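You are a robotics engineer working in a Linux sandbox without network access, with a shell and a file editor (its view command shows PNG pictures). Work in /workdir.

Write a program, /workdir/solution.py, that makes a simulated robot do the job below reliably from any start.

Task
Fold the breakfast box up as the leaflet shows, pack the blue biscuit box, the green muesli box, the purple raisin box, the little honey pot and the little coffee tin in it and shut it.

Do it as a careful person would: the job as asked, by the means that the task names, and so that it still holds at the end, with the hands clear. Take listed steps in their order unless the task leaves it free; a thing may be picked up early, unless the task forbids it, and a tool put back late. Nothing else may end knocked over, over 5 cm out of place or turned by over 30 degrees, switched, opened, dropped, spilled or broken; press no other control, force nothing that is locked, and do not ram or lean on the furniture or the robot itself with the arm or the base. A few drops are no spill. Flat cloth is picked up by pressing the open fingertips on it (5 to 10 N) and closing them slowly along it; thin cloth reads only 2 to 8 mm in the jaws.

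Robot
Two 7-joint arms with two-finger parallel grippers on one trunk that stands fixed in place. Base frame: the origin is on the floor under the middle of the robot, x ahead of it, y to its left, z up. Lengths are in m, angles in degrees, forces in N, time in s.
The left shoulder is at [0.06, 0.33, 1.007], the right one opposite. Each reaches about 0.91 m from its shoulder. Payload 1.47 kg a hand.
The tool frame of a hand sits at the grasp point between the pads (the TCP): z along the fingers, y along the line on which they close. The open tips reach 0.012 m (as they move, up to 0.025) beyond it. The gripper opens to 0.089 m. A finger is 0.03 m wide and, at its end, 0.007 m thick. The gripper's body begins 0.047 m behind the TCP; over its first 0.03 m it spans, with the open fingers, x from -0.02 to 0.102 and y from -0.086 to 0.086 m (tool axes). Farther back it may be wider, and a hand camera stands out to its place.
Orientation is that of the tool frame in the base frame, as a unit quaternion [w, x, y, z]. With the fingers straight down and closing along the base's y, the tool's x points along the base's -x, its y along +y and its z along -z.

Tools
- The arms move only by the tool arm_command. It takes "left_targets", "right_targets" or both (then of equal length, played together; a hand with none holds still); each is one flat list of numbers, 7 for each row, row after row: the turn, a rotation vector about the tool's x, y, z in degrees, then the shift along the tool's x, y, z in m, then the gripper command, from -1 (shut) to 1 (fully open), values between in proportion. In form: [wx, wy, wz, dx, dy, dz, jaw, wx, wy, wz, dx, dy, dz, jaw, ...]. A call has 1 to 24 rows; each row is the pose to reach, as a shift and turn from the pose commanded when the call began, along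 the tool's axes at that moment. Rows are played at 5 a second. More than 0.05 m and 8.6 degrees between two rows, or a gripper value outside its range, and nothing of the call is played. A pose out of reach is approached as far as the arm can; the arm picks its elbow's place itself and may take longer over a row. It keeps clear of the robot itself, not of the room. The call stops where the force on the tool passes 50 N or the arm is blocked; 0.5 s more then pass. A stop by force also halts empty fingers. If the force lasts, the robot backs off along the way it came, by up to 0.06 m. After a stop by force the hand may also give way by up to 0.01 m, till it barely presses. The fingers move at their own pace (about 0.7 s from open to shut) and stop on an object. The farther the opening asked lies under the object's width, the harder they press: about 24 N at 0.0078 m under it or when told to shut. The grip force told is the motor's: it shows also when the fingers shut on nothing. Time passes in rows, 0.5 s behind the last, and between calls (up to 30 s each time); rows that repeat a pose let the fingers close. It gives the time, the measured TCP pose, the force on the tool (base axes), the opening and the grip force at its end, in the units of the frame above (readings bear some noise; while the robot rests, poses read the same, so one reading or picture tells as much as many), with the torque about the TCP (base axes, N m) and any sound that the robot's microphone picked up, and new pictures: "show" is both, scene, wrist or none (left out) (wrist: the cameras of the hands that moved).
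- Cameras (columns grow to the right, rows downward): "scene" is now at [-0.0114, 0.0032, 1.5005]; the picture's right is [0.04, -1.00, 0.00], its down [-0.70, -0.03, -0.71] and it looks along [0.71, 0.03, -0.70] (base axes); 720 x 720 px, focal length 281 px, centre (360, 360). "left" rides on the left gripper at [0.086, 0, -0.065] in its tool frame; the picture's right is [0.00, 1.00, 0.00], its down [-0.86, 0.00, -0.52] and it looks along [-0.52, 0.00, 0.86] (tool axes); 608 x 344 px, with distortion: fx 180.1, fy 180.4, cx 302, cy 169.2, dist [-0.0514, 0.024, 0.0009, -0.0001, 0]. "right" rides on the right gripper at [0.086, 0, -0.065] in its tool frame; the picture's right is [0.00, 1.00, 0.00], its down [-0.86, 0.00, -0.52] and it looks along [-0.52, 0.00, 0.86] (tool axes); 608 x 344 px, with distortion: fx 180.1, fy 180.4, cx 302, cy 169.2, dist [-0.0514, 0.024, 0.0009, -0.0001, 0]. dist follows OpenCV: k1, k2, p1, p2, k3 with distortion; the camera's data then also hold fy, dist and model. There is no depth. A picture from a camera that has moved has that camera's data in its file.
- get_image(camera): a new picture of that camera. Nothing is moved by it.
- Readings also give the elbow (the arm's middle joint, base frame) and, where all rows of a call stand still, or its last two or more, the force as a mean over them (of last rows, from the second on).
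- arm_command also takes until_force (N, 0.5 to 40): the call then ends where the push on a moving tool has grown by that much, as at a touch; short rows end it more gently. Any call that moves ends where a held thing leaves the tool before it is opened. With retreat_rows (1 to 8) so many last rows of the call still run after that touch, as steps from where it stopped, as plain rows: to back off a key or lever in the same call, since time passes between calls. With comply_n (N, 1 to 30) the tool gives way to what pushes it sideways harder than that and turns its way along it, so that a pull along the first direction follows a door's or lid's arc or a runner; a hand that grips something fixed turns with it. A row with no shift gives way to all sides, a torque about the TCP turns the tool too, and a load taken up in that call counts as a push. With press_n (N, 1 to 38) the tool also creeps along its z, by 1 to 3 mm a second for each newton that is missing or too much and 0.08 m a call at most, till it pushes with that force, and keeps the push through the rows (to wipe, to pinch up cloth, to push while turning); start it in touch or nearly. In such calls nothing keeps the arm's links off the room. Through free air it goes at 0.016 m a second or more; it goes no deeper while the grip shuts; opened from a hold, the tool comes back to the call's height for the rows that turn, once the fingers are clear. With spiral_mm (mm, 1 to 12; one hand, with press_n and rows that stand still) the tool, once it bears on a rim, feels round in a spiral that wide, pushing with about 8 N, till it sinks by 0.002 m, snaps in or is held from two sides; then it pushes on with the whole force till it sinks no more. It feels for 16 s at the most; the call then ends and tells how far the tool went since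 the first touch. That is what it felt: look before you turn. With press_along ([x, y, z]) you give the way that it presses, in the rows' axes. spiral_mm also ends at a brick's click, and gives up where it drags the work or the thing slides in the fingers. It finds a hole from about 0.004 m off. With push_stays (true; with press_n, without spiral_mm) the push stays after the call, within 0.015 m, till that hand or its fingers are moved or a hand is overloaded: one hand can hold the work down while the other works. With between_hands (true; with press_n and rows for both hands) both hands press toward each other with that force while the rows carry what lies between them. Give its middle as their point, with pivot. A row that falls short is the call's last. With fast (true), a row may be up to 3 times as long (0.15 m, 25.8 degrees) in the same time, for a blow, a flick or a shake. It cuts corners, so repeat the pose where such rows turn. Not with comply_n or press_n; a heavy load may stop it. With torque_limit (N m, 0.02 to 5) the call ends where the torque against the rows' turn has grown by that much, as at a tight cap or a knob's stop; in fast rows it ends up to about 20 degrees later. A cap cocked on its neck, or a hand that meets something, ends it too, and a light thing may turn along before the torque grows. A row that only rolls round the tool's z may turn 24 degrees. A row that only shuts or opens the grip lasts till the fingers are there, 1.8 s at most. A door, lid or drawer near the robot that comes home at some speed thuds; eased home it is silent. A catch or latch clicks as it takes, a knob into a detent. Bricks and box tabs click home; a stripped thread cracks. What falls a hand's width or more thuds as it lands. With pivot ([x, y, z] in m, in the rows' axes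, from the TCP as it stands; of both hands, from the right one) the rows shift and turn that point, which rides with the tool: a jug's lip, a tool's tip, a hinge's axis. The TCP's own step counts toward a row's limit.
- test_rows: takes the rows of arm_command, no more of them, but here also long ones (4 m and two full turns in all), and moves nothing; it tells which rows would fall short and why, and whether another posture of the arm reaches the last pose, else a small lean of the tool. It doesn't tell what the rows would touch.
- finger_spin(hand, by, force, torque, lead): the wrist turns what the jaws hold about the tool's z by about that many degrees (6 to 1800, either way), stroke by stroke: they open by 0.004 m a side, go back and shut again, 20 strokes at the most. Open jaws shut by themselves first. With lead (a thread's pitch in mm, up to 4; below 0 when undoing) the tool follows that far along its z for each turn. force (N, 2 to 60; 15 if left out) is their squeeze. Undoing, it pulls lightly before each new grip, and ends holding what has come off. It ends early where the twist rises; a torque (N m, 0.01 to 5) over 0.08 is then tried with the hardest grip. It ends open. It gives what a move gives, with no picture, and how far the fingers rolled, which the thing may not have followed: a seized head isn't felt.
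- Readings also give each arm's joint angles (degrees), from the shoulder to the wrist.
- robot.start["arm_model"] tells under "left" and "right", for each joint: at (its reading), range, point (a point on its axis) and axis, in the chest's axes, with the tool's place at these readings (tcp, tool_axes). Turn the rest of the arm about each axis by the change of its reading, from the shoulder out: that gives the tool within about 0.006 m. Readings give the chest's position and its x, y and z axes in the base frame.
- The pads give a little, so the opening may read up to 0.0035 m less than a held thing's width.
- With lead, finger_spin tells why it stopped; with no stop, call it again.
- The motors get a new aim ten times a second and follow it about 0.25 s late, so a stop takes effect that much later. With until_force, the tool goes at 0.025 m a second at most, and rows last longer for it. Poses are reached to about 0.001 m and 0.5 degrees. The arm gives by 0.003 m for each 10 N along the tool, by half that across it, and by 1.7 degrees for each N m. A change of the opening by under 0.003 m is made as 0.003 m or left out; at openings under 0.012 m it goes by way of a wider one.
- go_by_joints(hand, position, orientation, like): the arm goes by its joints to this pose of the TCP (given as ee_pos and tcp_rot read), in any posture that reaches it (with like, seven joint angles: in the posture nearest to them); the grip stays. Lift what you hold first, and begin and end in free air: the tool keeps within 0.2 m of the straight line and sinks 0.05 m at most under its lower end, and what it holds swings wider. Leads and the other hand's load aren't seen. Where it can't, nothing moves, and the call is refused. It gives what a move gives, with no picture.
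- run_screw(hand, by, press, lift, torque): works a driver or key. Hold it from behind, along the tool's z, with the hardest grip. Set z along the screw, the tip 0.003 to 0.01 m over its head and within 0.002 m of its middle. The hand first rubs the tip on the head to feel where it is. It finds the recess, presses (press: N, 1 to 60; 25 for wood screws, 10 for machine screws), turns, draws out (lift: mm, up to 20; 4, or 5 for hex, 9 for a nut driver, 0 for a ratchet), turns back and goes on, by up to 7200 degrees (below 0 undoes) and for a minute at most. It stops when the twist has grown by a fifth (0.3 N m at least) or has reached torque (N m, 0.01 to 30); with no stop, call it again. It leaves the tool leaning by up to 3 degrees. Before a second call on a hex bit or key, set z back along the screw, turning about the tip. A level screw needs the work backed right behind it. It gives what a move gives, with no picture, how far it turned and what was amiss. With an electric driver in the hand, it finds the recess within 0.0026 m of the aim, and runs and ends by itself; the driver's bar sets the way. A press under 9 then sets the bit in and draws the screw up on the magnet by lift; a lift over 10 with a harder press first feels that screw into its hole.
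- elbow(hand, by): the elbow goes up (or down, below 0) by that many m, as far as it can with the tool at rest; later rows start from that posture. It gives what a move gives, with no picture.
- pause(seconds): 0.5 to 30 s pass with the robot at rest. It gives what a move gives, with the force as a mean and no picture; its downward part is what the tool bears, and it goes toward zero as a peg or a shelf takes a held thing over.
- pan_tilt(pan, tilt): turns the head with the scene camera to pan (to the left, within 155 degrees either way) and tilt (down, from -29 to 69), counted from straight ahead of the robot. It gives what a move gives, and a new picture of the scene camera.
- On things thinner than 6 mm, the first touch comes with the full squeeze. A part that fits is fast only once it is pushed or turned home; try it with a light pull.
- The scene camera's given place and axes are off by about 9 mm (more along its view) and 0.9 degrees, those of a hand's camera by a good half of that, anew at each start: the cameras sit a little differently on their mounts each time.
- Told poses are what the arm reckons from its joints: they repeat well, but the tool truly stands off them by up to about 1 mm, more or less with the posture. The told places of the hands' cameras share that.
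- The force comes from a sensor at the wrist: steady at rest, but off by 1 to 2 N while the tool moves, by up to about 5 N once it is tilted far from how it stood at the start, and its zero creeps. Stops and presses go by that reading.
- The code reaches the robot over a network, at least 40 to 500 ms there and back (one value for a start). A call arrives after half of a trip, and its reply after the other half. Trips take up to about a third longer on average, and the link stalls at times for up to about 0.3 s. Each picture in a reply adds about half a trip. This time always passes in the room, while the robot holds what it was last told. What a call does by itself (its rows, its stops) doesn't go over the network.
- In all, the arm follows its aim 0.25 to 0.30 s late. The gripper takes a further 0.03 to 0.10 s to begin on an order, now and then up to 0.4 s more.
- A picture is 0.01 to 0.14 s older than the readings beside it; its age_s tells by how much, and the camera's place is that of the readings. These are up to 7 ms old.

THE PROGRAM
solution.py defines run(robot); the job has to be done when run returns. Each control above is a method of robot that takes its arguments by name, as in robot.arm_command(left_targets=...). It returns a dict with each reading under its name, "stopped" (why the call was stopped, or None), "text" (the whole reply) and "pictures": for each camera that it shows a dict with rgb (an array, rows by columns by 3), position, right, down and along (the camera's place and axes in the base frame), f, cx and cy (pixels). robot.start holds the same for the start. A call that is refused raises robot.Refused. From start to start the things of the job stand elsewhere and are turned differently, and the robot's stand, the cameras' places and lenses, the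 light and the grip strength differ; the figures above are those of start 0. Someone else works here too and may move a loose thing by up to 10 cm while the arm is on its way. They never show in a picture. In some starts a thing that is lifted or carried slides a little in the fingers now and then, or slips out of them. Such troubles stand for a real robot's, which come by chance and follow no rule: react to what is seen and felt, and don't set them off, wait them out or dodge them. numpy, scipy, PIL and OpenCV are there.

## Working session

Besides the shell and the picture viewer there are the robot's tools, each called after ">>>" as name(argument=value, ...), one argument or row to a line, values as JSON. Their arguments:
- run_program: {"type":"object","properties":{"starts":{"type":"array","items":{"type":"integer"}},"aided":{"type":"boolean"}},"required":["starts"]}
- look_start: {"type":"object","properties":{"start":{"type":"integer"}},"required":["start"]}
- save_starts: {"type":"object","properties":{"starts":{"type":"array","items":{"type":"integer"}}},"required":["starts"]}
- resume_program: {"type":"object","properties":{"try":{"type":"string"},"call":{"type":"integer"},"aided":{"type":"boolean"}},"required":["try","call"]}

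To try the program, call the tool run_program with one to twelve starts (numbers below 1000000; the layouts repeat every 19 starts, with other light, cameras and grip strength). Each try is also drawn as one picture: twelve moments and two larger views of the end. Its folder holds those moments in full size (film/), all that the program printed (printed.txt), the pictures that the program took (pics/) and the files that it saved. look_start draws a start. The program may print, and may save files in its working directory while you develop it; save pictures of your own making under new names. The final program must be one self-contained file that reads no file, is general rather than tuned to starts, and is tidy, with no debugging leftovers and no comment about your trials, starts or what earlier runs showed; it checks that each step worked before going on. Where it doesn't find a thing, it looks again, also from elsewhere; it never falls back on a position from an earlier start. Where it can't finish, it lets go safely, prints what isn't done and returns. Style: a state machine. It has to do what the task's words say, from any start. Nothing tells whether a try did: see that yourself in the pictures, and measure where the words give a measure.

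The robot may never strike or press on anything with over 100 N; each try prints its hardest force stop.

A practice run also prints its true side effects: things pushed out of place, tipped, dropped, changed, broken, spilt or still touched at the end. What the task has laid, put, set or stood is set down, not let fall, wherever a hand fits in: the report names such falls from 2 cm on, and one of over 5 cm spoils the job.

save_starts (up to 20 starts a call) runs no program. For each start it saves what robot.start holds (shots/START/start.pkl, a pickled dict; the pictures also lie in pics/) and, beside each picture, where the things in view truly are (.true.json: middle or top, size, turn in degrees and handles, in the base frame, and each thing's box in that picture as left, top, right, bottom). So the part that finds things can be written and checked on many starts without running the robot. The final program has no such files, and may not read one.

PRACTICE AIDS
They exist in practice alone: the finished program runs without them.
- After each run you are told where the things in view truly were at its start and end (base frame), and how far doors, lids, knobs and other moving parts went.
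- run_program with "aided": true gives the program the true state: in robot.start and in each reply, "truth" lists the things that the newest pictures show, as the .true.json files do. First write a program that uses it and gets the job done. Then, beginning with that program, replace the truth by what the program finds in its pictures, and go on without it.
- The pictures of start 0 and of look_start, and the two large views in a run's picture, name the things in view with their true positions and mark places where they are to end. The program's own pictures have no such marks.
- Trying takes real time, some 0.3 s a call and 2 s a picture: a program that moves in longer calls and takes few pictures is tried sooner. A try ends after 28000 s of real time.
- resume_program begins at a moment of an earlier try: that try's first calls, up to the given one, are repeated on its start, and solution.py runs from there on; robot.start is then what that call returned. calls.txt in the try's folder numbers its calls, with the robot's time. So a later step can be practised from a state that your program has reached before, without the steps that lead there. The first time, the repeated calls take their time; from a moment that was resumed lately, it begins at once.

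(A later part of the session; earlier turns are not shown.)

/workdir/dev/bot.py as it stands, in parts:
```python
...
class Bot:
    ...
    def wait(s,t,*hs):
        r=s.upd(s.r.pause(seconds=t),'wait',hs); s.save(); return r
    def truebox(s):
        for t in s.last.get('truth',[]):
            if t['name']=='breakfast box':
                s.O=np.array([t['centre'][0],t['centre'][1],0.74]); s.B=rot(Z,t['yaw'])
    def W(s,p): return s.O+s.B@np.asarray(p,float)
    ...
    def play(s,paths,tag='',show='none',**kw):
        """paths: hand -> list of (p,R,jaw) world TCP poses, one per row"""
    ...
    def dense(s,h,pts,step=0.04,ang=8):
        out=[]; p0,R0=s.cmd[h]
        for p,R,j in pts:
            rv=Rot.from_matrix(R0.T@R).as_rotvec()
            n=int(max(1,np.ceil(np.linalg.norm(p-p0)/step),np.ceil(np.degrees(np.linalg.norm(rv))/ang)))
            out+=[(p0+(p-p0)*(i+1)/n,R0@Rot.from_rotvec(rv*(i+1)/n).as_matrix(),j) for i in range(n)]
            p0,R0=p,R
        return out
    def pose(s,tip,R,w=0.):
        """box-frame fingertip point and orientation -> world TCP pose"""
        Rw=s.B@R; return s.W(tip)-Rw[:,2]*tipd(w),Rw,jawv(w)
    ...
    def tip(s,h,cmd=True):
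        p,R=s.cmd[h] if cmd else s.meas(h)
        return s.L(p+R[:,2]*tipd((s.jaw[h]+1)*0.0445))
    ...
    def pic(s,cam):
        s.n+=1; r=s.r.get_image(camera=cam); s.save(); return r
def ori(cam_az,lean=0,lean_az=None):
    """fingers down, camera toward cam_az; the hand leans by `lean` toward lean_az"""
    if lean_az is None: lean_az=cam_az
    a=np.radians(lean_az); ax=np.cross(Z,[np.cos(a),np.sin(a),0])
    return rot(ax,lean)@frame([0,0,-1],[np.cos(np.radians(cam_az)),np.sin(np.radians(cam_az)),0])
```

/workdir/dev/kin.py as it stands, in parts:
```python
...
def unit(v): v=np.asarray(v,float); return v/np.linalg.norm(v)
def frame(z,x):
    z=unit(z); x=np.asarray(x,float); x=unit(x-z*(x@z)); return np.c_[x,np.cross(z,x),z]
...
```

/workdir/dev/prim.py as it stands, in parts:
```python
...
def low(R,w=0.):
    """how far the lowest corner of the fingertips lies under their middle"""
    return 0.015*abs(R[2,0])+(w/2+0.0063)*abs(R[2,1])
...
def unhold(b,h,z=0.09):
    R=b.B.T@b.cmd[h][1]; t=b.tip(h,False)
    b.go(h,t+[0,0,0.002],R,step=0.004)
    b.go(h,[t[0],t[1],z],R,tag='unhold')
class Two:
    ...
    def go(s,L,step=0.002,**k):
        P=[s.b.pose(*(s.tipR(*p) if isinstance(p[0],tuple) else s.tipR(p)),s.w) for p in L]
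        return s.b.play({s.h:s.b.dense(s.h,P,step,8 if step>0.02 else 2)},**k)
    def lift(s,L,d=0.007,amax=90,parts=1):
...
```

```bash
cd /workdir; cat > solution.py <<'E'
import sys; sys.path.insert(0,'/workdir/dev'); sys.dont_write_bytecode=True
from prim import *
def run(robot):
    b=Bot(robot,('012_start9',54))
    unhold(b,'left',0.02)
    t=b.tip('left'); R=ori(170,15)
    b.go('left',[-0.05,0.028,0.02],R)
    b.go('left',[-0.05,0.028,0.0026+low(R)+0.003],R)
    rad=b.B.T@unit((b.W([0,0,0])-b.kin['left'].pt[0])*[1,1,0])
    b.go('left',np.array([-0.05,0.028,0.0026+low(R)])-20*(0.00038*rad+0.0007*Z),R,step=0.004,tag='hold')
    T=Two(b,'right',(0.0,-0.0666),-90,w=0.045)
    b.go('right',[0.05,-0.2,0.1],ori(-90),w=0.045)
    T.lift(0.1045,d=0.007,amax=80,parts=6)
    for y,z in ((0.01,0.085),(0.0,0.080),(-0.01,0.075),(-0.02,0.068),(-0.03,0.062),(-0.038,0.056),(-0.038,0.048),(-0.034,0.04)):
        T.go([(y,z)],0.004,tag=f'roll',show='wrist' if z in (0.056,0.04) else 'none')
        if z in (0.056,0.04): b.pic('left')
    T.go([(-0.034,0.12)],0.006,tag='up')
    b.pic('left')
E
```

```text
(no output)
```

>>> resume_program(
  try="012_start9",
  call=54,
  aided=true,
)

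```text
start 9: the program ran to its end; ended at 191 s after 26 calls; force stops 0; side effects: brekkie is still touched; picture: runs/013_start9/film.png
truly, at the start (base frame, m): breakfast box middle [0.5, -0.082, 0.741], turned -84.0 degrees; blue biscuit box middle [0.702, 0.236, 0.75], turned 6.0 degrees; breakfast box inside top [0.501, -0.081, 0.743], turned -84.0 degrees; green muesli box middle [0.622, -0.304, 0.75], turned -153.0 degrees; purple raisin box middle [0.582, 0.238, 0.749], turned 155.0 degrees; little honey pot middle [0.535, -0.399, 0.75], turned 70.0 degrees; little coffee tin middle [0.778, 0.092, 0.75], turned -45.0 degrees; breakfast box right front ear middle [0.42, -0.217, 0.741], turned to -0.0 degrees (shut 90.0, open 0.0); breakfast box right side middle [0.512, -0.208, 0.741], turned to 0.0 degrees (shut 90.0, open 0.0); breakfast box front wall middle [0.408, -0.091, 0.741], turned to -0.0 degrees (shut 90.0, open 0.0); breakfast box wall top middle [0.38, -0.094, 0.741], turned to -0.0 degrees (shut 90.0, open 0.0); breakfast box left back ear middle [0.578, 0.053, 0.741], turned to 0.0 degrees (shut 90.0, open 0.0); breakfast box inner wall middle [0.352, -0.096, 0.741], turned to -0.0 degrees (shut 90.0, open 0.0); breakfast box left lid wing middle [0.669, 0.051, 0.741], turned to 0.0 degrees (shut 90.0, open 0.0); breakfast box left side middle [0.487, 0.044, 0.741], turned to 0.0 degrees (shut 90.0, open 0.0); breakfast box right back ear middle [0.603, -0.198, 0.741], turned to 0.0 degrees (shut 90.0, open 0.0)
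truly, at the end (base frame, m): breakfast box middle [0.53, -0.076, 0.741], turned -79.0 degrees; breakfast box inside top [0.531, -0.075, 0.743], turned -79.0 degrees; green muesli box middle [0.622, -0.304, 0.75], turned -153.0 degrees; purple raisin box middle [0.582, 0.238, 0.749], turned 155.0 degrees; little honey pot middle [0.535, -0.399, 0.75], turned 70.0 degrees; breakfast box left side middle [0.509, 0.035, 0.764], turned to 65.2 degrees (shut 90.0, open 0.0); breakfast box left back ear middle [0.58, 0.022, 0.776], turned to 81.1 degrees (shut 90.0, open 0.0); breakfast box inner wall middle [0.433, -0.094, 0.817], turned to 1.4 degrees (shut 90.0, open 0.0); breakfast box left front ear middle [0.453, -0.003, 0.776], turned to 92.6 degrees (shut 90.0, open 0.0); breakfast box wall top middle [0.443, -0.092, 0.791], turned to 1.3 degrees (shut 90.0, open 0.0); breakfast box front wall middle [0.454, -0.09, 0.765], turned to 66.3 degrees (shut 90.0, open 0.0); breakfast box back wall middle [0.62, -0.058, 0.741], turned to 0.0 degrees (shut 90.0, open 0.0); breakfast box right front ear middle [0.485, -0.171, 0.777], turned to 92.7 degrees (shut 90.0, open 0.0); breakfast box right back ear middle [0.613, -0.148, 0.776], turned to 79.8 degrees (shut 90.0, open 0.0); breakfast box right side middle [0.55, -0.186, 0.764], turned to 65.0 degrees (shut 90.0, open 0.0); breakfast box lid middle [0.705, -0.042, 0.742], turned to -0.0 degrees (shut 90.0, open 0.0)
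truly, parts that move: breakfast box right front ear turns from 90 (shut) to 0 (open) degrees: -0 at the start, -3.8 to 160.1 on the way, 92.7 at the end; breakfast box right side turns from 90 (shut) to 0 (open) degrees: 0 at the start, 0 to 136.4 on the way, 65 at the end; breakfast box front wall turns from 90 (shut) to 0 (open) degrees: -0 at the start, -0 to 119.8 on the way, 66.3 at the end; breakfast box wall top turns from 90 (shut) to 0 (open) degrees: -0 at the start, -1.7 to 12.5 on the way, 1.3 at the end; breakfast box left back ear turns from 90 (shut) to 0 (open) degrees: 0 at the start, -4.6 to 142.4 on the way, 81.1 at the end; breakfast box inner wall turns from 90 (shut) to 0 (open) degrees: -0 at the start, -9 to 10.1 on the way, 1.4 at the end; breakfast box left lid wing turns from 90 (shut) to 0 (open) degrees: 0 at the start, 0 to 0 on the way, -0 at the end; breakfast box left side turns from 90 (shut) to 0 (open) degrees: 0 at the start, 0 to 136.8 on the way, 65.2 at the end
```

```bash
cd /workdir; cat log.txt; ls runs/013_start9/pics
```

```text
 55  l(-40.7,-0.5,6.9) F(-0.3,-0.1,-0.1) w0 box(1,1,1),-84,0
 56 unhold l(-40.8,-0.5,19.4) F(-0.1,-0.1,-0.4) w0
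 57  l(-49.7,28.3,19.6) F(-0.3,0.0,-0.4) w0
 58  l(-49.8,27.7,9.4) F(-0.3,-0.4,-0.4) w0
 59 hold l(-50.4,27.9,6.1) F(0.5,-1.5,18.9) w0
 60  r(50.4,-199.8,99.9) F(0.1,0.4,-0.1) w45
 61  r(2.4,-196.9,8.3) F(0.1,-0.1,-0.3) w45
 62 catch r(-1.8,-187.2,0.4) F(-0.3,-9.9,-2.2) w45 box(0,4,1),-83,0 FW=1
 63 arc17 r(1.1,-178.8,23.1) F(1.6,-9.7,0.9) w45 box(1,5,1),-83,0 FW=7 IW=7 WT=7
 64 arc33 r(1.0,-167.8,49.3) F(0.5,-4.2,-0.4) w45 FW=19 IW=10 WT=11
 65 arc44 r(0.7,-156.0,66.7) F(0.7,-4.3,0.9) w45 FW=31
 66 arc56 r(0.3,-140.2,80.7) F(1.2,-3.9,1.8) w45 FW=43
 67 arc68 r(0.0,-120.3,89.1) F(0.1,-2.5,0.9) w45 FW=56
 68 arc80 r(-0.3,-100.3,92.4) F(0.4,-1.7,-0.1) w45 FW=70 IW=8 lfE=84 lS=77 rfE=84 WT=9
 69 roll r(-0.3,-92.4,85.3) F(0.3,-1.8,0.1) w45 FW=76 IW=6 lfE=86 rfE=86 WT=7
 70 roll r(-0.3,-81.9,79.9) F(0.4,-1.8,0.5) w45 FW=84 IW=5 lfE=88 rfE=88 WT=6
 71 roll r(-0.2,-72.0,76.1) F(-0.1,-2.6,1.9) w45 FW=92 lfE=99 rfE=98
 72 roll r(-0.9,-62.6,71.0) F(-0.3,-4.4,6.5) w46 FW=98 IW=8 lfE=127 lS=73 rfE=133 rS=76 WT=12
 73 roll r(-1.2,-53.9,68.0) F(0.1,-11.3,13.5) w46 FW=106 IW=5 lfE=150 lS=69 rfE=152 rS=69 WT=12
 74 roll r(-3.3,-46.8,64.8) F(-2.5,-15.2,19.3) w48 box(-1,9,1),-81,0 FW=112 IW=-2 lfE=155 lS=61 rfE=155 rS=61 WT=8
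 76 roll r(-3.1,-45.5,52.5) F(-2.8,-10.7,10.9) w46 FW=120 IW=-9 lfE=159 lS=51 rfE=160 rS=51 WT=-2
 77 roll r(-0.4,-48.4,45.9) F(0.8,-1.5,-0.2) w45 box(-1,17,2),-80,0 FW=112 IW=-2 lfE=136 lS=48 rfE=136 rS=48
        stopped in row 3 (right hand): the held thing left the tool; the commanded pose is now the measured one
 79 up r(-0.1,-47.1,118.9) F(0.5,-0.2,-0.5) w44 box(-3,30,1),-79,0 FW=66 IW=1 lfE=93 lS=65 rfE=93 WT=1
074_right.json
074_right.png
098_right.json
098_right.png
099_left.json
099_left.png
101_right.json
101_right.png
103_left.json
103_left.png
105_left.json
105_left.png
```

```bash
cd /workdir; cat >> dev/prim.py <<'E'
def uf(a): return np.array([0,-np.cos(np.radians(a)),np.sin(np.radians(a))])
def chain(x,a,be,r=0.012,k=0.7):
    return np.array([x,-0.0666,0.0013])+0.05*uf(a)+0.007*uf(a+k*be)+r*uf(a+be), frame(-uf(a+be),[1,0,0])
def gop(b,h,L,w,step=0.02,**k):
    return b.play({h:b.dense(h,[b.pose(p,R,w) for p,R in L],step)},**k)
E
cat > solution.py <<'E'
import sys; sys.path.insert(0,'/workdir/dev'); sys.dont_write_bytecode=True
from prim import *
def run(robot):
    b=Bot(robot,('013_start9',70)); b.truebox()
    T=Two(b,'right',(0.0,-0.0666),-90,w=0.045)
    T.go([(-0.004,0.08)],0.004,tag='90')
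    T.go([(0.05,0.075),(0.09,0.075)],0.01,tag='release')
    X=0.04
    gop(b,'right',[(np.array([X,-0.17,0.13]),chain(X,55,0)[1])],0.06,0.04)
    gop(b,'right',[chain(X,52,0,0.06),chain(X,52,0)],0.06,tag='around')
    gop(b,'right',[chain(X,52,0)]*5,0.0,tag='pinch')
    A=[(52,0),(45,25),(35,50),(25,75),(15,100),(10,115)]
    for p,q in zip(A,A[1:]):
        gop(b,'right',[chain(X,*v) for v in np.linspace(p,q,5)[1:]],0.0,tag=f'bend{q}')
    b.pic('left')
    b.wait(3)
    gop(b,'right',[chain(X,*v) for v in np.linspace((10,115),(40,60),6)[1:]],0.0,tag=f'back')
    gop(b,'right',[chain(X,40,60)]*3+[chain(X,40,60,0.07)],0.05,tag=f'open')
    b.pic('left')
E
```

```text
(no output)
```

>>> resume_program(
  try="013_start9",
  call=16,
  aided=true,
)

```text
start 9: the program ran to its end; ended at 79 s after 15 calls; force stops 0; side effects: none; picture: runs/014_start9/film.png
truly, at the start (base frame, m): breakfast box middle [0.5, -0.082, 0.741], turned -84.0 degrees; blue biscuit box middle [0.702, 0.236, 0.75], turned 6.0 degrees; breakfast box inside top [0.501, -0.081, 0.743], turned -84.0 degrees; green muesli box middle [0.622, -0.304, 0.75], turned -153.0 degrees; purple raisin box middle [0.582, 0.238, 0.749], turned 155.0 degrees; little honey pot middle [0.535, -0.399, 0.75], turned 70.0 degrees; little coffee tin middle [0.778, 0.092, 0.75], turned -45.0 degrees; breakfast box right front ear middle [0.42, -0.217, 0.741], turned to -0.0 degrees (shut 90.0, open 0.0); breakfast box right side middle [0.512, -0.208, 0.741], turned to 0.0 degrees (shut 90.0, open 0.0); breakfast box front wall middle [0.408, -0.091, 0.741], turned to -0.0 degrees (shut 90.0, open 0.0); breakfast box wall top middle [0.38, -0.094, 0.741], turned to -0.0 degrees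 (shut 90.0, open 0.0); breakfast box left back ear middle [0.578, 0.053, 0.741], turned to 0.0 degrees (shut 90.0, open 0.0); breakfast box inner wall middle [0.352, -0.096, 0.741], turned to -0.0 degrees (shut 90.0, open 0.0); breakfast box left lid wing middle [0.669, 0.051, 0.741], turned to 0.0 degrees (shut 90.0, open 0.0); breakfast box left side middle [0.487, 0.044, 0.741], turned to 0.0 degrees (shut 90.0, open 0.0); breakfast box right back ear middle [0.603, -0.198, 0.741], turned to 0.0 degrees (shut 90.0, open 0.0)
truly, at the end (base frame, m): breakfast box middle [0.519, -0.171, 0.741], turned -78.0 degrees; blue biscuit box middle [0.702, 0.236, 0.75], turned 6.0 degrees; breakfast box inside top [0.521, -0.171, 0.743], turned -78.0 degrees; green muesli box middle [0.622, -0.304, 0.75], turned -153.0 degrees; purple raisin box middle [0.582, 0.238, 0.749], turned 155.0 degrees; little honey pot middle [0.535, -0.399, 0.75], turned 70.0 degrees; little coffee tin middle [0.778, 0.092, 0.75], turned -45.0 degrees; breakfast box wall top middle [0.402, -0.197, 0.742], turned to 0.0 degrees (shut 90.0, open 0.0); breakfast box left front ear middle [0.402, -0.068, 0.742], turned to 0.1 degrees (shut 90.0, open 0.0); breakfast box front wall middle [0.43, -0.191, 0.742], turned to 0.0 degrees (shut 90.0, open 0.0); breakfast box inner wall middle [0.375, -0.203, 0.742], turned to 0.0 degrees (shut 90.0, open 0.0); breakfast box left side middle [0.492, -0.048, 0.742], turned to 0.4 degrees (shut 90.0, open 0.0); breakfast box right front ear middle [0.453, -0.301, 0.764], turned to -1.0 degrees (shut 90.0, open 0.0); breakfast box left back ear middle [0.581, -0.028, 0.742], turned to 0.3 degrees (shut 90.0, open 0.0); breakfast box right side middle [0.544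, -0.281, 0.764], turned to 64.4 degrees (shut 90.0, open 0.0); breakfast box back wall middle [0.609, -0.152, 0.741], turned to -0.0 degrees (shut 90.0, open 0.0)
truly, parts that move: breakfast box right front ear turns from 90 (shut) to 0 (open) degrees: -0 at the start, -3.8 to -0 on the way, -1 at the end; breakfast box right side turns from 90 (shut) to 0 (open) degrees: 0 at the start, 0 to 136.4 on the way, 64.4 at the end; breakfast box front wall turns from 90 (shut) to 0 (open) degrees: -0 at the start, -0 to 0.1 on the way, 0 at the end; breakfast box wall top turns from 90 (shut) to 0 (open) degrees: -0 at the start, -0 to -0 on the way, 0 at the end; breakfast box left back ear turns from 90 (shut) to 0 (open) degrees: 0 at the start, 0 to 0.3 on the way, 0.3 at the end; breakfast box inner wall turns from 90 (shut) to 0 (open) degrees: -0 at the start, -0 to -0 on the way, 0 at the end; breakfast box left lid wing turns from 90 (shut) to 0 (open) degrees: 0 at the start, 0 to 0 on the way, 0 at the end; breakfast box left side turns from 90 (shut) to 0 (open) degrees: 0 at the start, 0 to 0.4 on the way, 0.4 at the end
```

```bash
cd /workdir; cat log.txt; head -3 runs/013_start9/calls.txt; tail -3 runs/013_start9/calls.txt
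```

```text
 71 90 r(30.4,-2.8,1.4) F(2.9,1.8,8.0) w47 box(0,0,1),-84,0 FW=0 lbE=0 lfE=0 lS=0 rbE=-1 rfE=-1 rS=80 WT=-0
 72 release r(116.5,-2.0,-17.2) F(-5.5,0.8,14.3) w62 box(77,-2,1),-83,0 IW=0 rS=80
 73  r(125.4,19.9,5.5) F(-1.2,0.5,3.0) w60 box(93,12,1),-77,0 rS=57
        stopped in row 8 (right hand): the held thing left the tool; the commanded pose is now the measured one
 74 around r(39.8,-108.9,54.5) F(-0.4,-0.1,-0.4) w59 box(91,9,1),-78,0 rS=64
 75 pinch r(40.3,-108.8,55.2) F(-0.5,-0.1,-0.4) w0
 76 bend(45, 25) r(40.1,-108.8,53.7) F(-0.2,-0.3,-0.5) w0
 77 bend(35, 50) r(40.7,-111.7,47.9) F(0.1,-0.0,-0.4) w0
 78 bend(25, 75) r(40.9,-111.7,48.0) F(0.2,-0.1,-0.4) w0
        right hand out of reach, approached as far as the arm can: row 1 (row 1: joint 3, 5 at its end (1 is at the shoulder); short by 0.003 m and 5.0 degrees)
 79 bend(15, 100) r(41.3,-112.2,46.0) F(0.3,0.1,0.0) w0
        right hand out of reach, approached as far as the arm can: row 1 (row 1: joint 3, 5 at its end (1 is at the shoulder); short by 0.003 m and 5.0 degrees)
 80 bend(10, 115) r(41.3,-112.2,46.1) F(0.2,0.1,-0.1) w0
        right hand out of reach, approached as far as the arm can: row 1 (row 1: joint 3, 5 at its end (1 is at the shoulder); short by 0.005 m and 7.0 degrees)
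 82 wait
 83 back r(43.1,-112.6,44.1) F(0.1,-0.1,-0.1) w0
        right hand out of reach, approached as far as the arm can: row 1 (row 1: joint 3, 5 at its end (1 is at the shoulder); short by 0.003 m and 5.0 degrees)
 84 open r(43.2,-111.8,46.2) F(0.2,-0.3,-0.3) w50
        right hand out of reach, approached as far as the arm can: row 1 (row 1: joint 3, 5 at its end (1 is at the shoulder); short by 0.007 m and 6.0 degrees)
1 6.4 s go_by_joints
2 8.0 s arm_command
3 13.6 s go_by_joints
78 186.5 s get_image
79 190.1 s arm_command
80 190.4 s get_image
```

```bash
cd /workdir; ls; ls runs; cat solution.py; echo ------; cat dev/bot.py; echo ------; cat dev/prim.py
```

```text
dev
log.txt
pics
runs
shots
solution.py
start0
v
002_start11
003_start9
004_start9
005_start9
006_start9
007_start9
008_start9
009_start9
010_start9
011_start11
012_start9
013_start9
014_start9
import sys; sys.path.insert(0,'/workdir/dev'); sys.dont_write_bytecode=True
from prim import *
def run(robot):
    b=Bot(robot,('013_start9',70)); b.truebox()
    T=Two(b,'right',(0.0,-0.0666),-90,w=0.045)
    T.go([(-0.004,0.08)],0.004,tag='90')
    T.go([(0.05,0.075),(0.09,0.075)],0.01,tag='release')
    X=0.04
    gop(b,'right',[(np.array([X,-0.17,0.13]),chain(X,55,0)[1])],0.06,0.04)
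    gop(b,'right',[chain(X,52,0,0.06),chain(X,52,0)],0.06,tag='around')
    gop(b,'right',[chain(X,52,0)]*5,0.0,tag='pinch')
    A=[(52,0),(45,25),(35,50),(25,75),(15,100),(10,115)]
    for p,q in zip(A,A[1:]):
        gop(b,'right',[chain(X,*v) for v in np.linspace(p,q,5)[1:]],0.0,tag=f'bend{q}')
    b.pic('left')
    b.wait(3)
    gop(b,'right',[chain(X,*v) for v in np.linspace((10,115),(40,60),6)[1:]],0.0,tag=f'back')
    gop(b,'right',[chain(X,40,60)]*3+[chain(X,40,60,0.07)],0.05,tag=f'open')
    b.pic('left')
------
import numpy as np, cv2, pickle, sys
from kin import *
np.set_printoptions(suppress=True,precision=4,linewidth=200)
Z=np.array([0,0,1.])
def tipd(w):
    return 0.0591+0.055*np.cos(np.arcsin((w/2-0.009)/0.055))+0.061-0.15
def jawv(w): return float(np.clip(w/0.0445-1,-1,1))
SH={'right side':'rS','left side':'lS','right front ear':'rfE','left front ear':'lfE','right back ear':'rbE','left back ear':'lbE','front wall':'FW','wall top':'WT','inner wall':'IW','back wall':'BW','lid':'LID','lid flap':'FL','left lid wing':'lW','right lid wing':'rW'}
class Bot:
    def __init__(s,robot,resume=None):
        sys.stdout=open('/workdir/log.txt','w',buffering=1)
        s.ang={}; s.pb=None; s.states={}
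        s.r=robot; s.last=robot.start; s.cmd={}; s.jaw={}
        st=pickle.load(open('/workdir/shots/9/start.pkl','rb'))
        s.kin={h:Kin(st,h) for h in ('left','right')}
        s.n=0
        for h in ('left','right'):
            s.cmd[h]=s.meas(h); s.jaw[h]=jawv(s.last[h+'_grip_width'])
            if s.jaw[h]>0.97: s.jaw[h]=1.
            if s.jaw[h]<-0.95: s.jaw[h]=-1.
        s.truebox()
        if resume:
            st=pickle.load(open(f'/workdir/runs/{resume[0]}/states.pkl','rb')); s.n=resume[1]
            s.states={k:v for k,v in st.items() if k<=s.n}
            s.cmd,s.jaw,s.O,s.B,s.ang,last=pickle.loads(st[s.n]); s.last={**last,**s.last}
    def save(s):
        s.states[s.n]=pickle.dumps((s.cmd,s.jaw,s.O,s.B,s.ang,{k:v for k,v in s.last.items() if k!='pictures'})); pickle.dump(s.states,open('states.pkl','wb'))
    def wait(s,t,*hs):
        r=s.upd(s.r.pause(seconds=t),'wait',hs); s.save(); return r
    def truebox(s):
        for t in s.last.get('truth',[]):
            if t['name']=='breakfast box':
                s.O=np.array([t['centre'][0],t['centre'][1],0.74]); s.B=rot(Z,t['yaw'])
    def W(s,p): return s.O+s.B@np.asarray(p,float)
    def L(s,p): return s.B.T@(np.asarray(p,float)-s.O)
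    def meas(s,h): return np.array(s.last[h+'_ee_pos']),q2R(s.last[h+'_tcp_rot'])
    def upd(s,r,tag,hs):
        s.last={**s.last,**r}; s.n+=1
        out=f'{s.n:3d} {tag}'
        f=lambda v,k=1:','.join(f'{x:.{k}f}' for x in v)
        for h in hs:
            p,R=s.meas(h); tip=p+R[:,2]*tipd(s.last[h+'_grip_width'])
            out+=f' {h[0]}({f(s.L(tip)*1000)}) F({f(s.B.T@s.last[h+"_contact_force"])}) w{s.last[h+"_grip_width"]*1000:.0f}'
        for t in r.get('truth',[]):
            if t['name']=='breakfast box':
                pb=f' box({f(s.L(t["centre"])*1000,0)}),{t["yaw"]:.0f},{t["tilt"]}'
                if pb.replace('-0','0')!=s.pb: out+=pb
                s.pb=pb.replace('-0','0')
        for t in sorted(r.get('truth',[]),key=lambda t:t['name']):
            if 'moves' in t:
                k=SH[t["name"][14:]]
                if abs(t['now']-s.ang.get(k,0))>0.7: out+=f' {k}={t["now"]:.0f}'; s.ang[k]=t['now']
        known=('clock','left_','right_','chest','head pan','left joints allow','right joints allow')
        extra=[l for l in r['text'].split('\n') if not l.startswith(known)]
        extra=[l.replace('the force on the tool changed by as much as was asked; the commanded pose now lies on the row\'s line, as far along as the tool got','touch') for l in extra]
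        if extra: out+='\n        '+' / '.join(extra)
        print(out); return r
    def play(s,paths,tag='',show='none',**kw):
        """paths: hand -> list of (p,R,jaw) world TCP poses, one per row"""
        n=max(len(v) for v in paths.values())
        paths={h:list(v)+[v[-1]]*(n-len(v)) for h,v in paths.items()}
        for k in range(0,n,24):
            args={}
            for h,v in paths.items():
                p0,R0=s.cmd[h]; rows=[]
                for pp,RR,j in v[k:k+24]:
                    rows+=list(np.degrees(Rot.from_matrix(R0.T@RR).as_rotvec()))+list(R0.T@(pp-p0))+[j]
                args[h+'_targets']=[float(x) for x in rows]
            r=s.upd(s.r.arm_command(**args,show=show if k+24>=n else 'none',**kw),tag,list(paths))
            for h,v in paths.items():
                pp,RR,j=v[k:k+24][-1]; s.cmd[h]=(pp,RR); s.jaw[h]=j
            with open('/workdir/dev/data.pkl','ab') as f: pickle.dump({h:(s.cmd[h],s.meas(h),r[h+'_joint angles'],r[h+'_contact_force'],r[h+'_ft_torque'],bool(r['stopped'] or kw)) for h in paths},f)
            if r['stopped'] or 'out of reach' in r['text'] or 'press_n' in kw or 'comply_n' in kw:
                for h in paths:
                    p,R=s.meas(h); F=R.T@np.array(s.last[h+'_contact_force'])
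                    s.cmd[h]=(p-R@(F*[1.5e-4,1.5e-4,3e-4]),R)
            s.save()
            if r['stopped']: break
        return r
    def dense(s,h,pts,step=0.04,ang=8):
        out=[]; p0,R0=s.cmd[h]
        for p,R,j in pts:
            rv=Rot.from_matrix(R0.T@R).as_rotvec()
            n=int(max(1,np.ceil(np.linalg.norm(p-p0)/step),np.ceil(np.degrees(np.linalg.norm(rv))/ang)))
            out+=[(p0+(p-p0)*(i+1)/n,R0@Rot.from_rotvec(rv*(i+1)/n).as_matrix(),j) for i in range(n)]
            p0,R0=p,R
        return out
    def pose(s,tip,R,w=0.):
        """box-frame fingertip point and orientation -> world TCP pose"""
        Rw=s.B@R; return s.W(tip)-Rw[:,2]*tipd(w),Rw,jawv(w)
    def go(s,h,tips,R,w=0.,step=0.04,**kw):
        tips=np.atleast_2d(tips)
        return s.play({h:s.dense(h,[s.pose(t,R,w) for t in tips],step)},**kw)
    def tip(s,h,cmd=True):
        p,R=s.cmd[h] if cmd else s.meas(h)
        return s.L(p+R[:,2]*tipd((s.jaw[h]+1)*0.0445))
    def solve(s,h,p,R):
        k=s.kin[h]; d=p-k.pt[0]; az=np.degrees(np.arctan2(d[1],d[0]))*k.ax[0][2]
        best=None
        for j7 in (-120,0,120):
            pref=np.array([az,20,0,90,0,70,j7]); 
            q,e=k.ik(p,R,pref,pref,np.array([0,0,1,0,0.2,0,0.0]))
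            c=e*1e4+abs(q[2])*0.1+max(0,abs(q[6])-150)
            if best is None or c<best[0]: best=(c,q,e)
        return best[1],best[2]
    def jump(s,h,tip,R,w=None,tag='jump'):
        p,Rw,j=s.pose(tip,R,(s.jaw[h]+1)*0.0445 if w is None else w)
        q,e=s.solve(h,p,Rw)
        r=s.upd(s.r.go_by_joints(hand=h,position=[float(x) for x in p],orientation=R2q(Rw),like=[float(x) for x in q]),tag,[h])
        if e>0.001 or np.abs(q-r[h+'_joint angles']).max()>40: print('        like',np.round(q),round(e,4),'got',r[h+'_joint angles'])
        s.cmd[h]=(p,Rw); s.save()
        if j!=s.jaw[h]: s.play({h:[(p,Rw,j)]},tag='jaw')
    def pic(s,cam):
        s.n+=1; r=s.r.get_image(camera=cam); s.save(); return r
def ori(cam_az,lean=0,lean_az=None):
    """fingers down, camera toward cam_az; the hand leans by `lean` toward lean_az"""
    if lean_az is None: lean_az=cam_az
    a=np.radians(lean_az); ax=np.cross(Z,[np.cos(a),np.sin(a),0])
    return rot(ax,lean)@frame([0,0,-1],[np.cos(np.radians(cam_az)),np.sin(np.radians(cam_az)),0])
------
from bot import *
def dirv(az): return np.array([np.cos(np.radians(az)),np.sin(np.radians(az)),0])
def low(R,w=0.):
    """how far the lowest corner of the fingertips lies under their middle"""
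    return 0.015*abs(R[2,0])+(w/2+0.0063)*abs(R[2,1])
def hold(b,h,xy,R,F=17):
    z=0.0026+low(R)
    b.go(h,[[*xy,0.075],[*xy,z+0.004]],R)
    rad=b.W([*xy,0])-b.kin[h].pt[0]; rad[2]=0; rad=b.B.T@unit(rad)
    b.go(h,np.array([*xy,z])-F*(0.00033*rad+0.0007*Z),R,step=0.004,tag='hold')
def unhold(b,h,z=0.09):
    R=b.B.T@b.cmd[h][1]; t=b.tip(h,False)
    b.go(h,t+[0,0,0.002],R,step=0.004)
    b.go(h,[t[0],t[1],z],R,tag='unhold')
class Two:
    def __init__(s,b,h,c,az,w=0.089,cam=1):
        s.b=b;s.h=h;s.c=np.array([*c,0.]);s.n=dirv(az);s.t=np.cross(Z,s.n);s.w=w;s.cam=cam
    def tipR(s,A,B=None):
        if B is None: B=A
        sp=s.w+0.007
        a=s.c+s.n*A[0]+s.t*sp/2+Z*A[1]; c=s.c+s.n*B[0]-s.t*sp/2+Z*B[1]
        y=unit(a-c); x=unit(np.cross(y,Z))
        return (a+c)/2+0.015*x,frame(-np.cross(x,y),x*s.cam)
    def go(s,L,step=0.002,**k):
        P=[s.b.pose(*(s.tipR(*p) if isinstance(p[0],tuple) else s.tipR(p)),s.w) for p in L]
        return s.b.play({s.h:s.b.dense(s.h,P,step,8 if step>0.02 else 2)},**k)
    def lift(s,L,d=0.007,amax=90,parts=1):
        s.go([((L+0.006,0.07),(L+0.014,0.07)),((L+0.006,0.008),(L+0.014,0.008))],0.04)
        s.go([((L+0.006,0.0),(L+0.014,0.0)),((L-d,0.0),(L,0.0005)),((L-d,0.006),(L,0.0005)),((L,0.006),(L-d,0.0005)),((L,0.003),(L-d,0.003))],0.003,tag='catch')
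        def arc(a):
            dd=np.interp(a,[0,20,45],[d,d,0.002]); r=np.radians(a); dz=np.interp(a,[10,60,90],[0.005,0.006,0.012])
            return ((L-dd)*np.cos(r),(L-0.3*dd)*np.sin(r)-dz)
        a0=np.degrees(0.009/L)
        A=np.linspace(a0,amax,20)
        for k in np.array_split(A,parts): s.go([arc(a) for a in k],0.012,tag=f'arc{k[-1]:.0f}')
def side(b,h,sx,t=8):
    T=Two(b,h,(sx*0.1015,0),90-90*sx)
    T.lift(0.0505)
    f=lambda a,r=0.038,e=0.0013:(r*np.cos(np.radians(a))+e*np.sin(np.radians(a)),0.0013+r*np.sin(np.radians(a))-e*np.cos(np.radians(a)))
    T.go([f(a) for a in np.linspace(95,140,8)],0.01,tag='over')
    b.wait(t)
    T.go([f(a) for a in np.linspace(130,90,4)]+[(0.022,0.04),(0.025,0.07)],0.02,tag='release')
def ear(b,h,sx,sy,amax=145,t=3,z=0.014):
    R=ori(90-90*sx)
    def f(a,r=0.040,e=0.0185):
        a=np.radians(a); return [sx*(0.1015-r*np.sin(a)+e*np.cos(a)),sy*(0.0631+r*np.cos(a)+e*np.sin(a)),z]
    p=np.array(f(0))+[sx*0.02,0,0]
    b.go(h,[p+Z*0.06,p],R)
    for a0,a1 in ((0,45),(45,90),(90,amax)):
        b.go(h,[f(a) for a in np.linspace(a0,a1,5)],R,step=0.012,tag=f'ear{a1}')
    b.wait(t)
    b.go(h,[f(a) for a in np.linspace(amax,70,5)]+[f(70)+Z*0.06],R,tag='release')
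def uf(a): return np.array([0,-np.cos(np.radians(a)),np.sin(np.radians(a))])
def chain(x,a,be,r=0.012,k=0.7):
    return np.array([x,-0.0666,0.0013])+0.05*uf(a)+0.007*uf(a+k*be)+r*uf(a+be), frame(-uf(a+be),[1,0,0])
def gop(b,h,L,w,step=0.02,**k):
    return b.play({h:b.dense(h,[b.pose(p,R,w) for p,R in L],step)},**k)
```

```bash
cd /workdir; cat dev/kin.py; echo -----; cat dev/cam.py; echo ----; cat dev/geo.py; echo ----; cat dev/mont.py; ls runs/013_start9; tail -30 runs/013_start9/calls.txt
```

```text
import numpy as np
from scipy.spatial.transform import Rotation as Rot
def q2R(q): return Rot.from_quat([q[1],q[2],q[3],q[0]]).as_matrix()
def R2q(R):
    x,y,z,w=Rot.from_matrix(R).as_quat(); return [float(w),float(x),float(y),float(z)]
def unit(v): v=np.asarray(v,float); return v/np.linalg.norm(v)
def frame(z,x):
    z=unit(z); x=np.asarray(x,float); x=unit(x-z*(x@z)); return np.c_[x,np.cross(z,x),z]
def rot(axis,deg):
    x,y,z=axis; a=np.radians(deg); K=np.array([[0,-z,y],[z,0,-x],[-y,x,0.]])
    return np.eye(3)+np.sin(a)*K+(1-np.cos(a))*K@K
class Kin:
    def __init__(s,start,h):
        m=start['arm_model'][h]; c=np.array(start['chest position']); A=np.array(start['chest axes']).T
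        s.at=np.array(m['at']); s.lo,s.hi=np.array(m['range']).T
        s.pt=np.array(m['point'])@A.T+c; s.ax=np.array([unit(A@a) for a in m['axis']])
        s.tcp=A@m['tcp']+c; T=A@np.array(m['tool_axes']).T; s.R=frame(T[:,2],T[:,0]); s.h=h
    def fk(s,q):
        R=np.eye(3); t=np.zeros(3); P=[];A=[]
        for i in range(7):
            P.append(R@s.pt[i]+t); A.append(R@s.ax[i])
            Ri=rot(s.ax[i],q[i]-s.at[i]); t=t+R@(s.pt[i]-Ri@s.pt[i]); R=R@Ri
        return R@s.tcp+t,R@s.R,np.array(P),np.array(A)
    def ik(s,p,R,q0,pref=None,w=None,n=80):
        q=np.array(q0,float)
        for it in range(n):
            pp,RR,P,A=s.fk(q)
            e=np.r_[p-pp,0.3*Rot.from_matrix(R@RR.T).as_rotvec()]
            J=np.vstack([np.cross(A,pp-P).T,0.3*A.T])
            Ji=J.T@np.linalg.inv(J@J.T+1e-4*np.eye(6))
            dq=np.degrees(Ji@e)
            if pref is not None and it<n-15:
                nv=np.linalg.svd(J)[2][-1]
                dq+=0.3*nv*(nv@(w*(pref-q)))/max(nv@(w*nv),0.2)
            m=np.abs(dq).max()
            q=np.clip(q+dq*min(1,15/max(m,1e-9)),s.lo+3,s.hi-3)
            if m<0.02: break
        pp,RR,P,A=s.fk(q)
        return q,np.linalg.norm(np.r_[p-pp,0.3*Rot.from_matrix(R@RR.T).as_rotvec()])
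-----
import numpy as np, cv2, json
def load(path):
    c=json.load(open(path+'.json')); c={k:(np.array(v) if isinstance(v,list) else v) for k,v in c.items()}
    c['rgb']=cv2.imread(path+'.png')[:,:,::-1].copy(); return c
def project(c,P):
    d=np.asarray(P,float)-c['position']; z=d@c['along']; x=d@c['right']/z; y=d@c['down']/z
    if 'dist' in c:
        k1,k2,p1,p2,k3=c['dist']; r=x*x+y*y; g=1+r*(k1+r*(k2+r*k3))
        x,y=x*g+2*p1*x*y+p2*(r+2*x*x),y*g+p1*(r+2*y*y)+2*p2*x*y
    return np.stack([c['cx']+c['f']*x,c['cy']+c.get('fy',c['f'])*y],-1)
def ortho(c,O,B,xr,yr,z,res):
    X,Y=np.meshgrid(np.arange(xr[0],xr[1],res),np.arange(yr[1],yr[0],-res))
    P=O+np.stack([X,Y,np.full_like(X,z)],-1)@B.T
    uv=project(c,P).astype(np.float32)
    return cv2.remap(c['rgb'],uv[...,0],uv[...,1],cv2.INTER_CUBIC)
----
import json, numpy as np, collections, glob
acc=collections.defaultdict(list)
for s in range(19):
    for c in ('scene','left','right'):
        t=json.load(open(f'shots/{s}/pics/000_{c}.true.json'))['things']
        b=[x for x in t if x['name']=='breakfast box']
        for x in t:
            if 'leaflet' in x['name']: print(s,c,x)
        if not b: continue
        b=b[0]; a=np.radians(b['yaw']); R=np.array([[np.cos(a),-np.sin(a),0],[np.sin(a),np.cos(a),0],[0,0,1]])
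        for x in t:
            if 'moves' in x:
                f=lambda p:R.T@(np.array(p)-[b['centre'][0],b['centre'][1],0.74])
                acc[x['name']].append(np.r_[f(x['centre']),f(x['pivot']),R.T@x['axis'],f(x['handles'][0]) if 'handles' in x else [0,0,0],x['shut_open'],x['now']])
            elif 'inside' in x['name']:
                acc[x['name']].append(np.r_[R.T@(np.array(x['top'])-[b['centre'][0],b['centre'][1],0.74]),x['size']])
np.set_printoptions(suppress=True,precision=4,linewidth=200)
for k,v in acc.items(): print(k[14:].ljust(16),len(v),np.mean(v,0))
----
import pickle, cv2, numpy as np, json
ims=[]
for s in range(19):
    d=pickle.load(open(f'shots/{s}/start.pkl','rb'))
    im=d['pictures']['scene']['rgb'][200:500,130:650].copy()
    cv2.putText(im,str(s),(5,20),0,0.7,(255,0,0),2)
    ims.append(im)
    t=json.load(open(f'shots/{s}/pics/000_scene.true.json'))
    print(s, d['head pan, tilt'], np.round(d['pictures']['scene']['position'],3), d['left_ee_pos'], d['right_ee_pos'], d['chest position'])
    for th in t['things']:
        if 'size' in th and 'centre' in th: print('    ',th['name'],th['centre'],th['size'],th['yaw'])
    print('    ',[th['name'][14:] for th in t['things'] if 'moves' in th])
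ims.append(np.zeros_like(ims[0]))
for k in range(2):
    sub=ims[k*10:k*10+10]+[np.zeros_like(ims[0])]*2
    cv2.imwrite(f'v/mont{k}.png',np.vstack([np.hstack(sub[i*3:i*3+3]) for i in range(4)])[:,:,::-1])
calls.txt
film
film.png
pics
printed.txt
solution.py
states.pkl
51 143.5 s arm_command
52 143.8 s get_image
53 144.3 s get_image
54 144.8 s get_image
55 146.8 s arm_command
56 147.8 s arm_command
57 149.2 s arm_command
58 150.3 s arm_command
59 152.2 s arm_command
60 155.4 s arm_command
61 157.2 s arm_command
62 162.7 s arm_command
63 164.9 s arm_command
64 166.6 s arm_command
65 168.1 s arm_command
66 169.6 s arm_command
67 171.0 s arm_command
68 172.5 s arm_command
69 173.9 s arm_command
70 175.4 s arm_command
71 176.8 s arm_command
72 178.5 s arm_command
73 180.0 s arm_command
74 182.0 s arm_command
75 182.5 s get_image
76 184.1 s arm_command
77 186.0 s arm_command
78 186.5 s get_image
79 190.1 s arm_command
80 190.4 s get_image
```

>>> resume_program(
  try="013_start9",
  call=70,
  aided=true,
)

```text
start 9: the program ran to its end; ended at 203 s after 15 calls; force stops 0; side effects: brekkie is still touched; picture: runs/015_start9/film.png
truly, at the start (base frame, m): breakfast box middle [0.5, -0.082, 0.741], turned -84.0 degrees; blue biscuit box middle [0.702, 0.236, 0.75], turned 6.0 degrees; breakfast box inside top [0.501, -0.081, 0.743], turned -84.0 degrees; green muesli box middle [0.622, -0.304, 0.75], turned -153.0 degrees; purple raisin box middle [0.582, 0.238, 0.749], turned 155.0 degrees; little honey pot middle [0.535, -0.399, 0.75], turned 70.0 degrees; little coffee tin middle [0.778, 0.092, 0.75], turned -45.0 degrees; breakfast box right front ear middle [0.42, -0.217, 0.741], turned to -0.0 degrees (shut 90.0, open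 0.0); breakfast box right side middle [0.512, -0.208, 0.741], turned to 0.0 degrees (shut 90.0, open 0.0); breakfast box front wall middle [0.408, -0.091, 0.741], turned to -0.0 degrees (shut 90.0, open 0.0); breakfast box wall top middle [0.38, -0.094, 0.741], turned to -0.0 degrees (shut 90.0, open 0.0); breakfast box left back ear middle [0.578, 0.053, 0.741], turned to 0.0 degrees (shut 90.0, open 0.0); breakfast box inner wall middle [0.352, -0.096, 0.741], turned to -0.0 degrees (shut 90.0, open 0.0); breakfast box left lid wing middle [0.669, 0.051, 0.741], turned to 0.0 degrees (shut 90.0, open 0.0); breakfast box left side middle [0.487, 0.044, 0.741], turned to 0.0 degrees (shut 90.0, open 0.0); breakfast box right back ear middle [0.603, -0.198, 0.741], turned to 0.0 degrees (shut 90.0, open 0.0)
truly, at the end (base frame, m): breakfast box middle [0.508, -0.08, 0.741], turned -81.0 degrees; blue biscuit box middle [0.702, 0.236, 0.75], turned 6.0 degrees; breakfast box inside top [0.509, -0.08, 0.743], turned -81.0 degrees; green muesli box middle [0.622, -0.304, 0.75], turned -153.0 degrees; purple raisin box middle [0.582, 0.238, 0.749], turned 155.0 degrees; little honey pot middle [0.535, -0.399, 0.75], turned 70.0 degrees; little coffee tin middle [0.778, 0.092, 0.75], turned -45.0 degrees; breakfast box left back ear middle [0.562, 0.009, 0.772], turned to 81.4 degrees (shut 90.0, open 0.0); breakfast box left side middle [0.492, 0.026, 0.766], turned to 76.9 degrees (shut 90.0, open 0.0); breakfast box back wall middle [0.599, -0.067, 0.741], turned to 0.1 degrees (shut 90.0, open 0.0); breakfast box left front ear middle [0.429, -0.013, 0.772], turned to 80.9 degrees (shut 90.0, open 0.0); breakfast box inner wall middle [0.375, -0.101, 0.787], turned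 to 0.9 degrees (shut 90.0, open 0.0); breakfast box wall top middle [0.398, -0.097, 0.771], turned to 0.7 degrees (shut 90.0, open 0.0); breakfast box right front ear middle [0.452, -0.169, 0.773], turned to 79.6 degrees (shut 90.0, open 0.0); breakfast box front wall middle [0.421, -0.094, 0.756], turned to 33.7 degrees (shut 90.0, open 0.0); breakfast box right back ear middle [0.587, -0.15, 0.772], turned to 79.9 degrees (shut 90.0, open 0.0)
truly, parts that move: breakfast box right front ear turns from 90 (shut) to 0 (open) degrees: -0 at the start, -0 to 91.3 on the way, 79.6 at the end; breakfast box right side turns from 90 (shut) to 0 (open) degrees: 0 at the start, 0 to 78.6 on the way, 76.5 at the end; breakfast box front wall turns from 90 (shut) to 0 (open) degrees: -0 at the start, -0 to 90.7 on the way, 33.7 at the end; breakfast box wall top turns from 90 (shut) to 0 (open) degrees: -0 at the start, -0 to 11.3 on the way, 0.7 at the end; breakfast box left back ear turns from 90 (shut) to 0 (open) degrees: 0 at the start, 0 to 81.5 on the way, 81.4 at the end; breakfast box inner wall turns from 90 (shut) to 0 (open) degrees: -0 at the start, -0 to 10.1 on the way, 0.9 at the end; breakfast box left lid wing turns from 90 (shut) to 0 (open) degrees: 0 at the start, 0 to 0 on the way, 0 at the end; breakfast box left side turns from 90 (shut) to 0 (open) degrees: 0 at the start, 0 to 78.2 on the way, 76.9 at the end
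```

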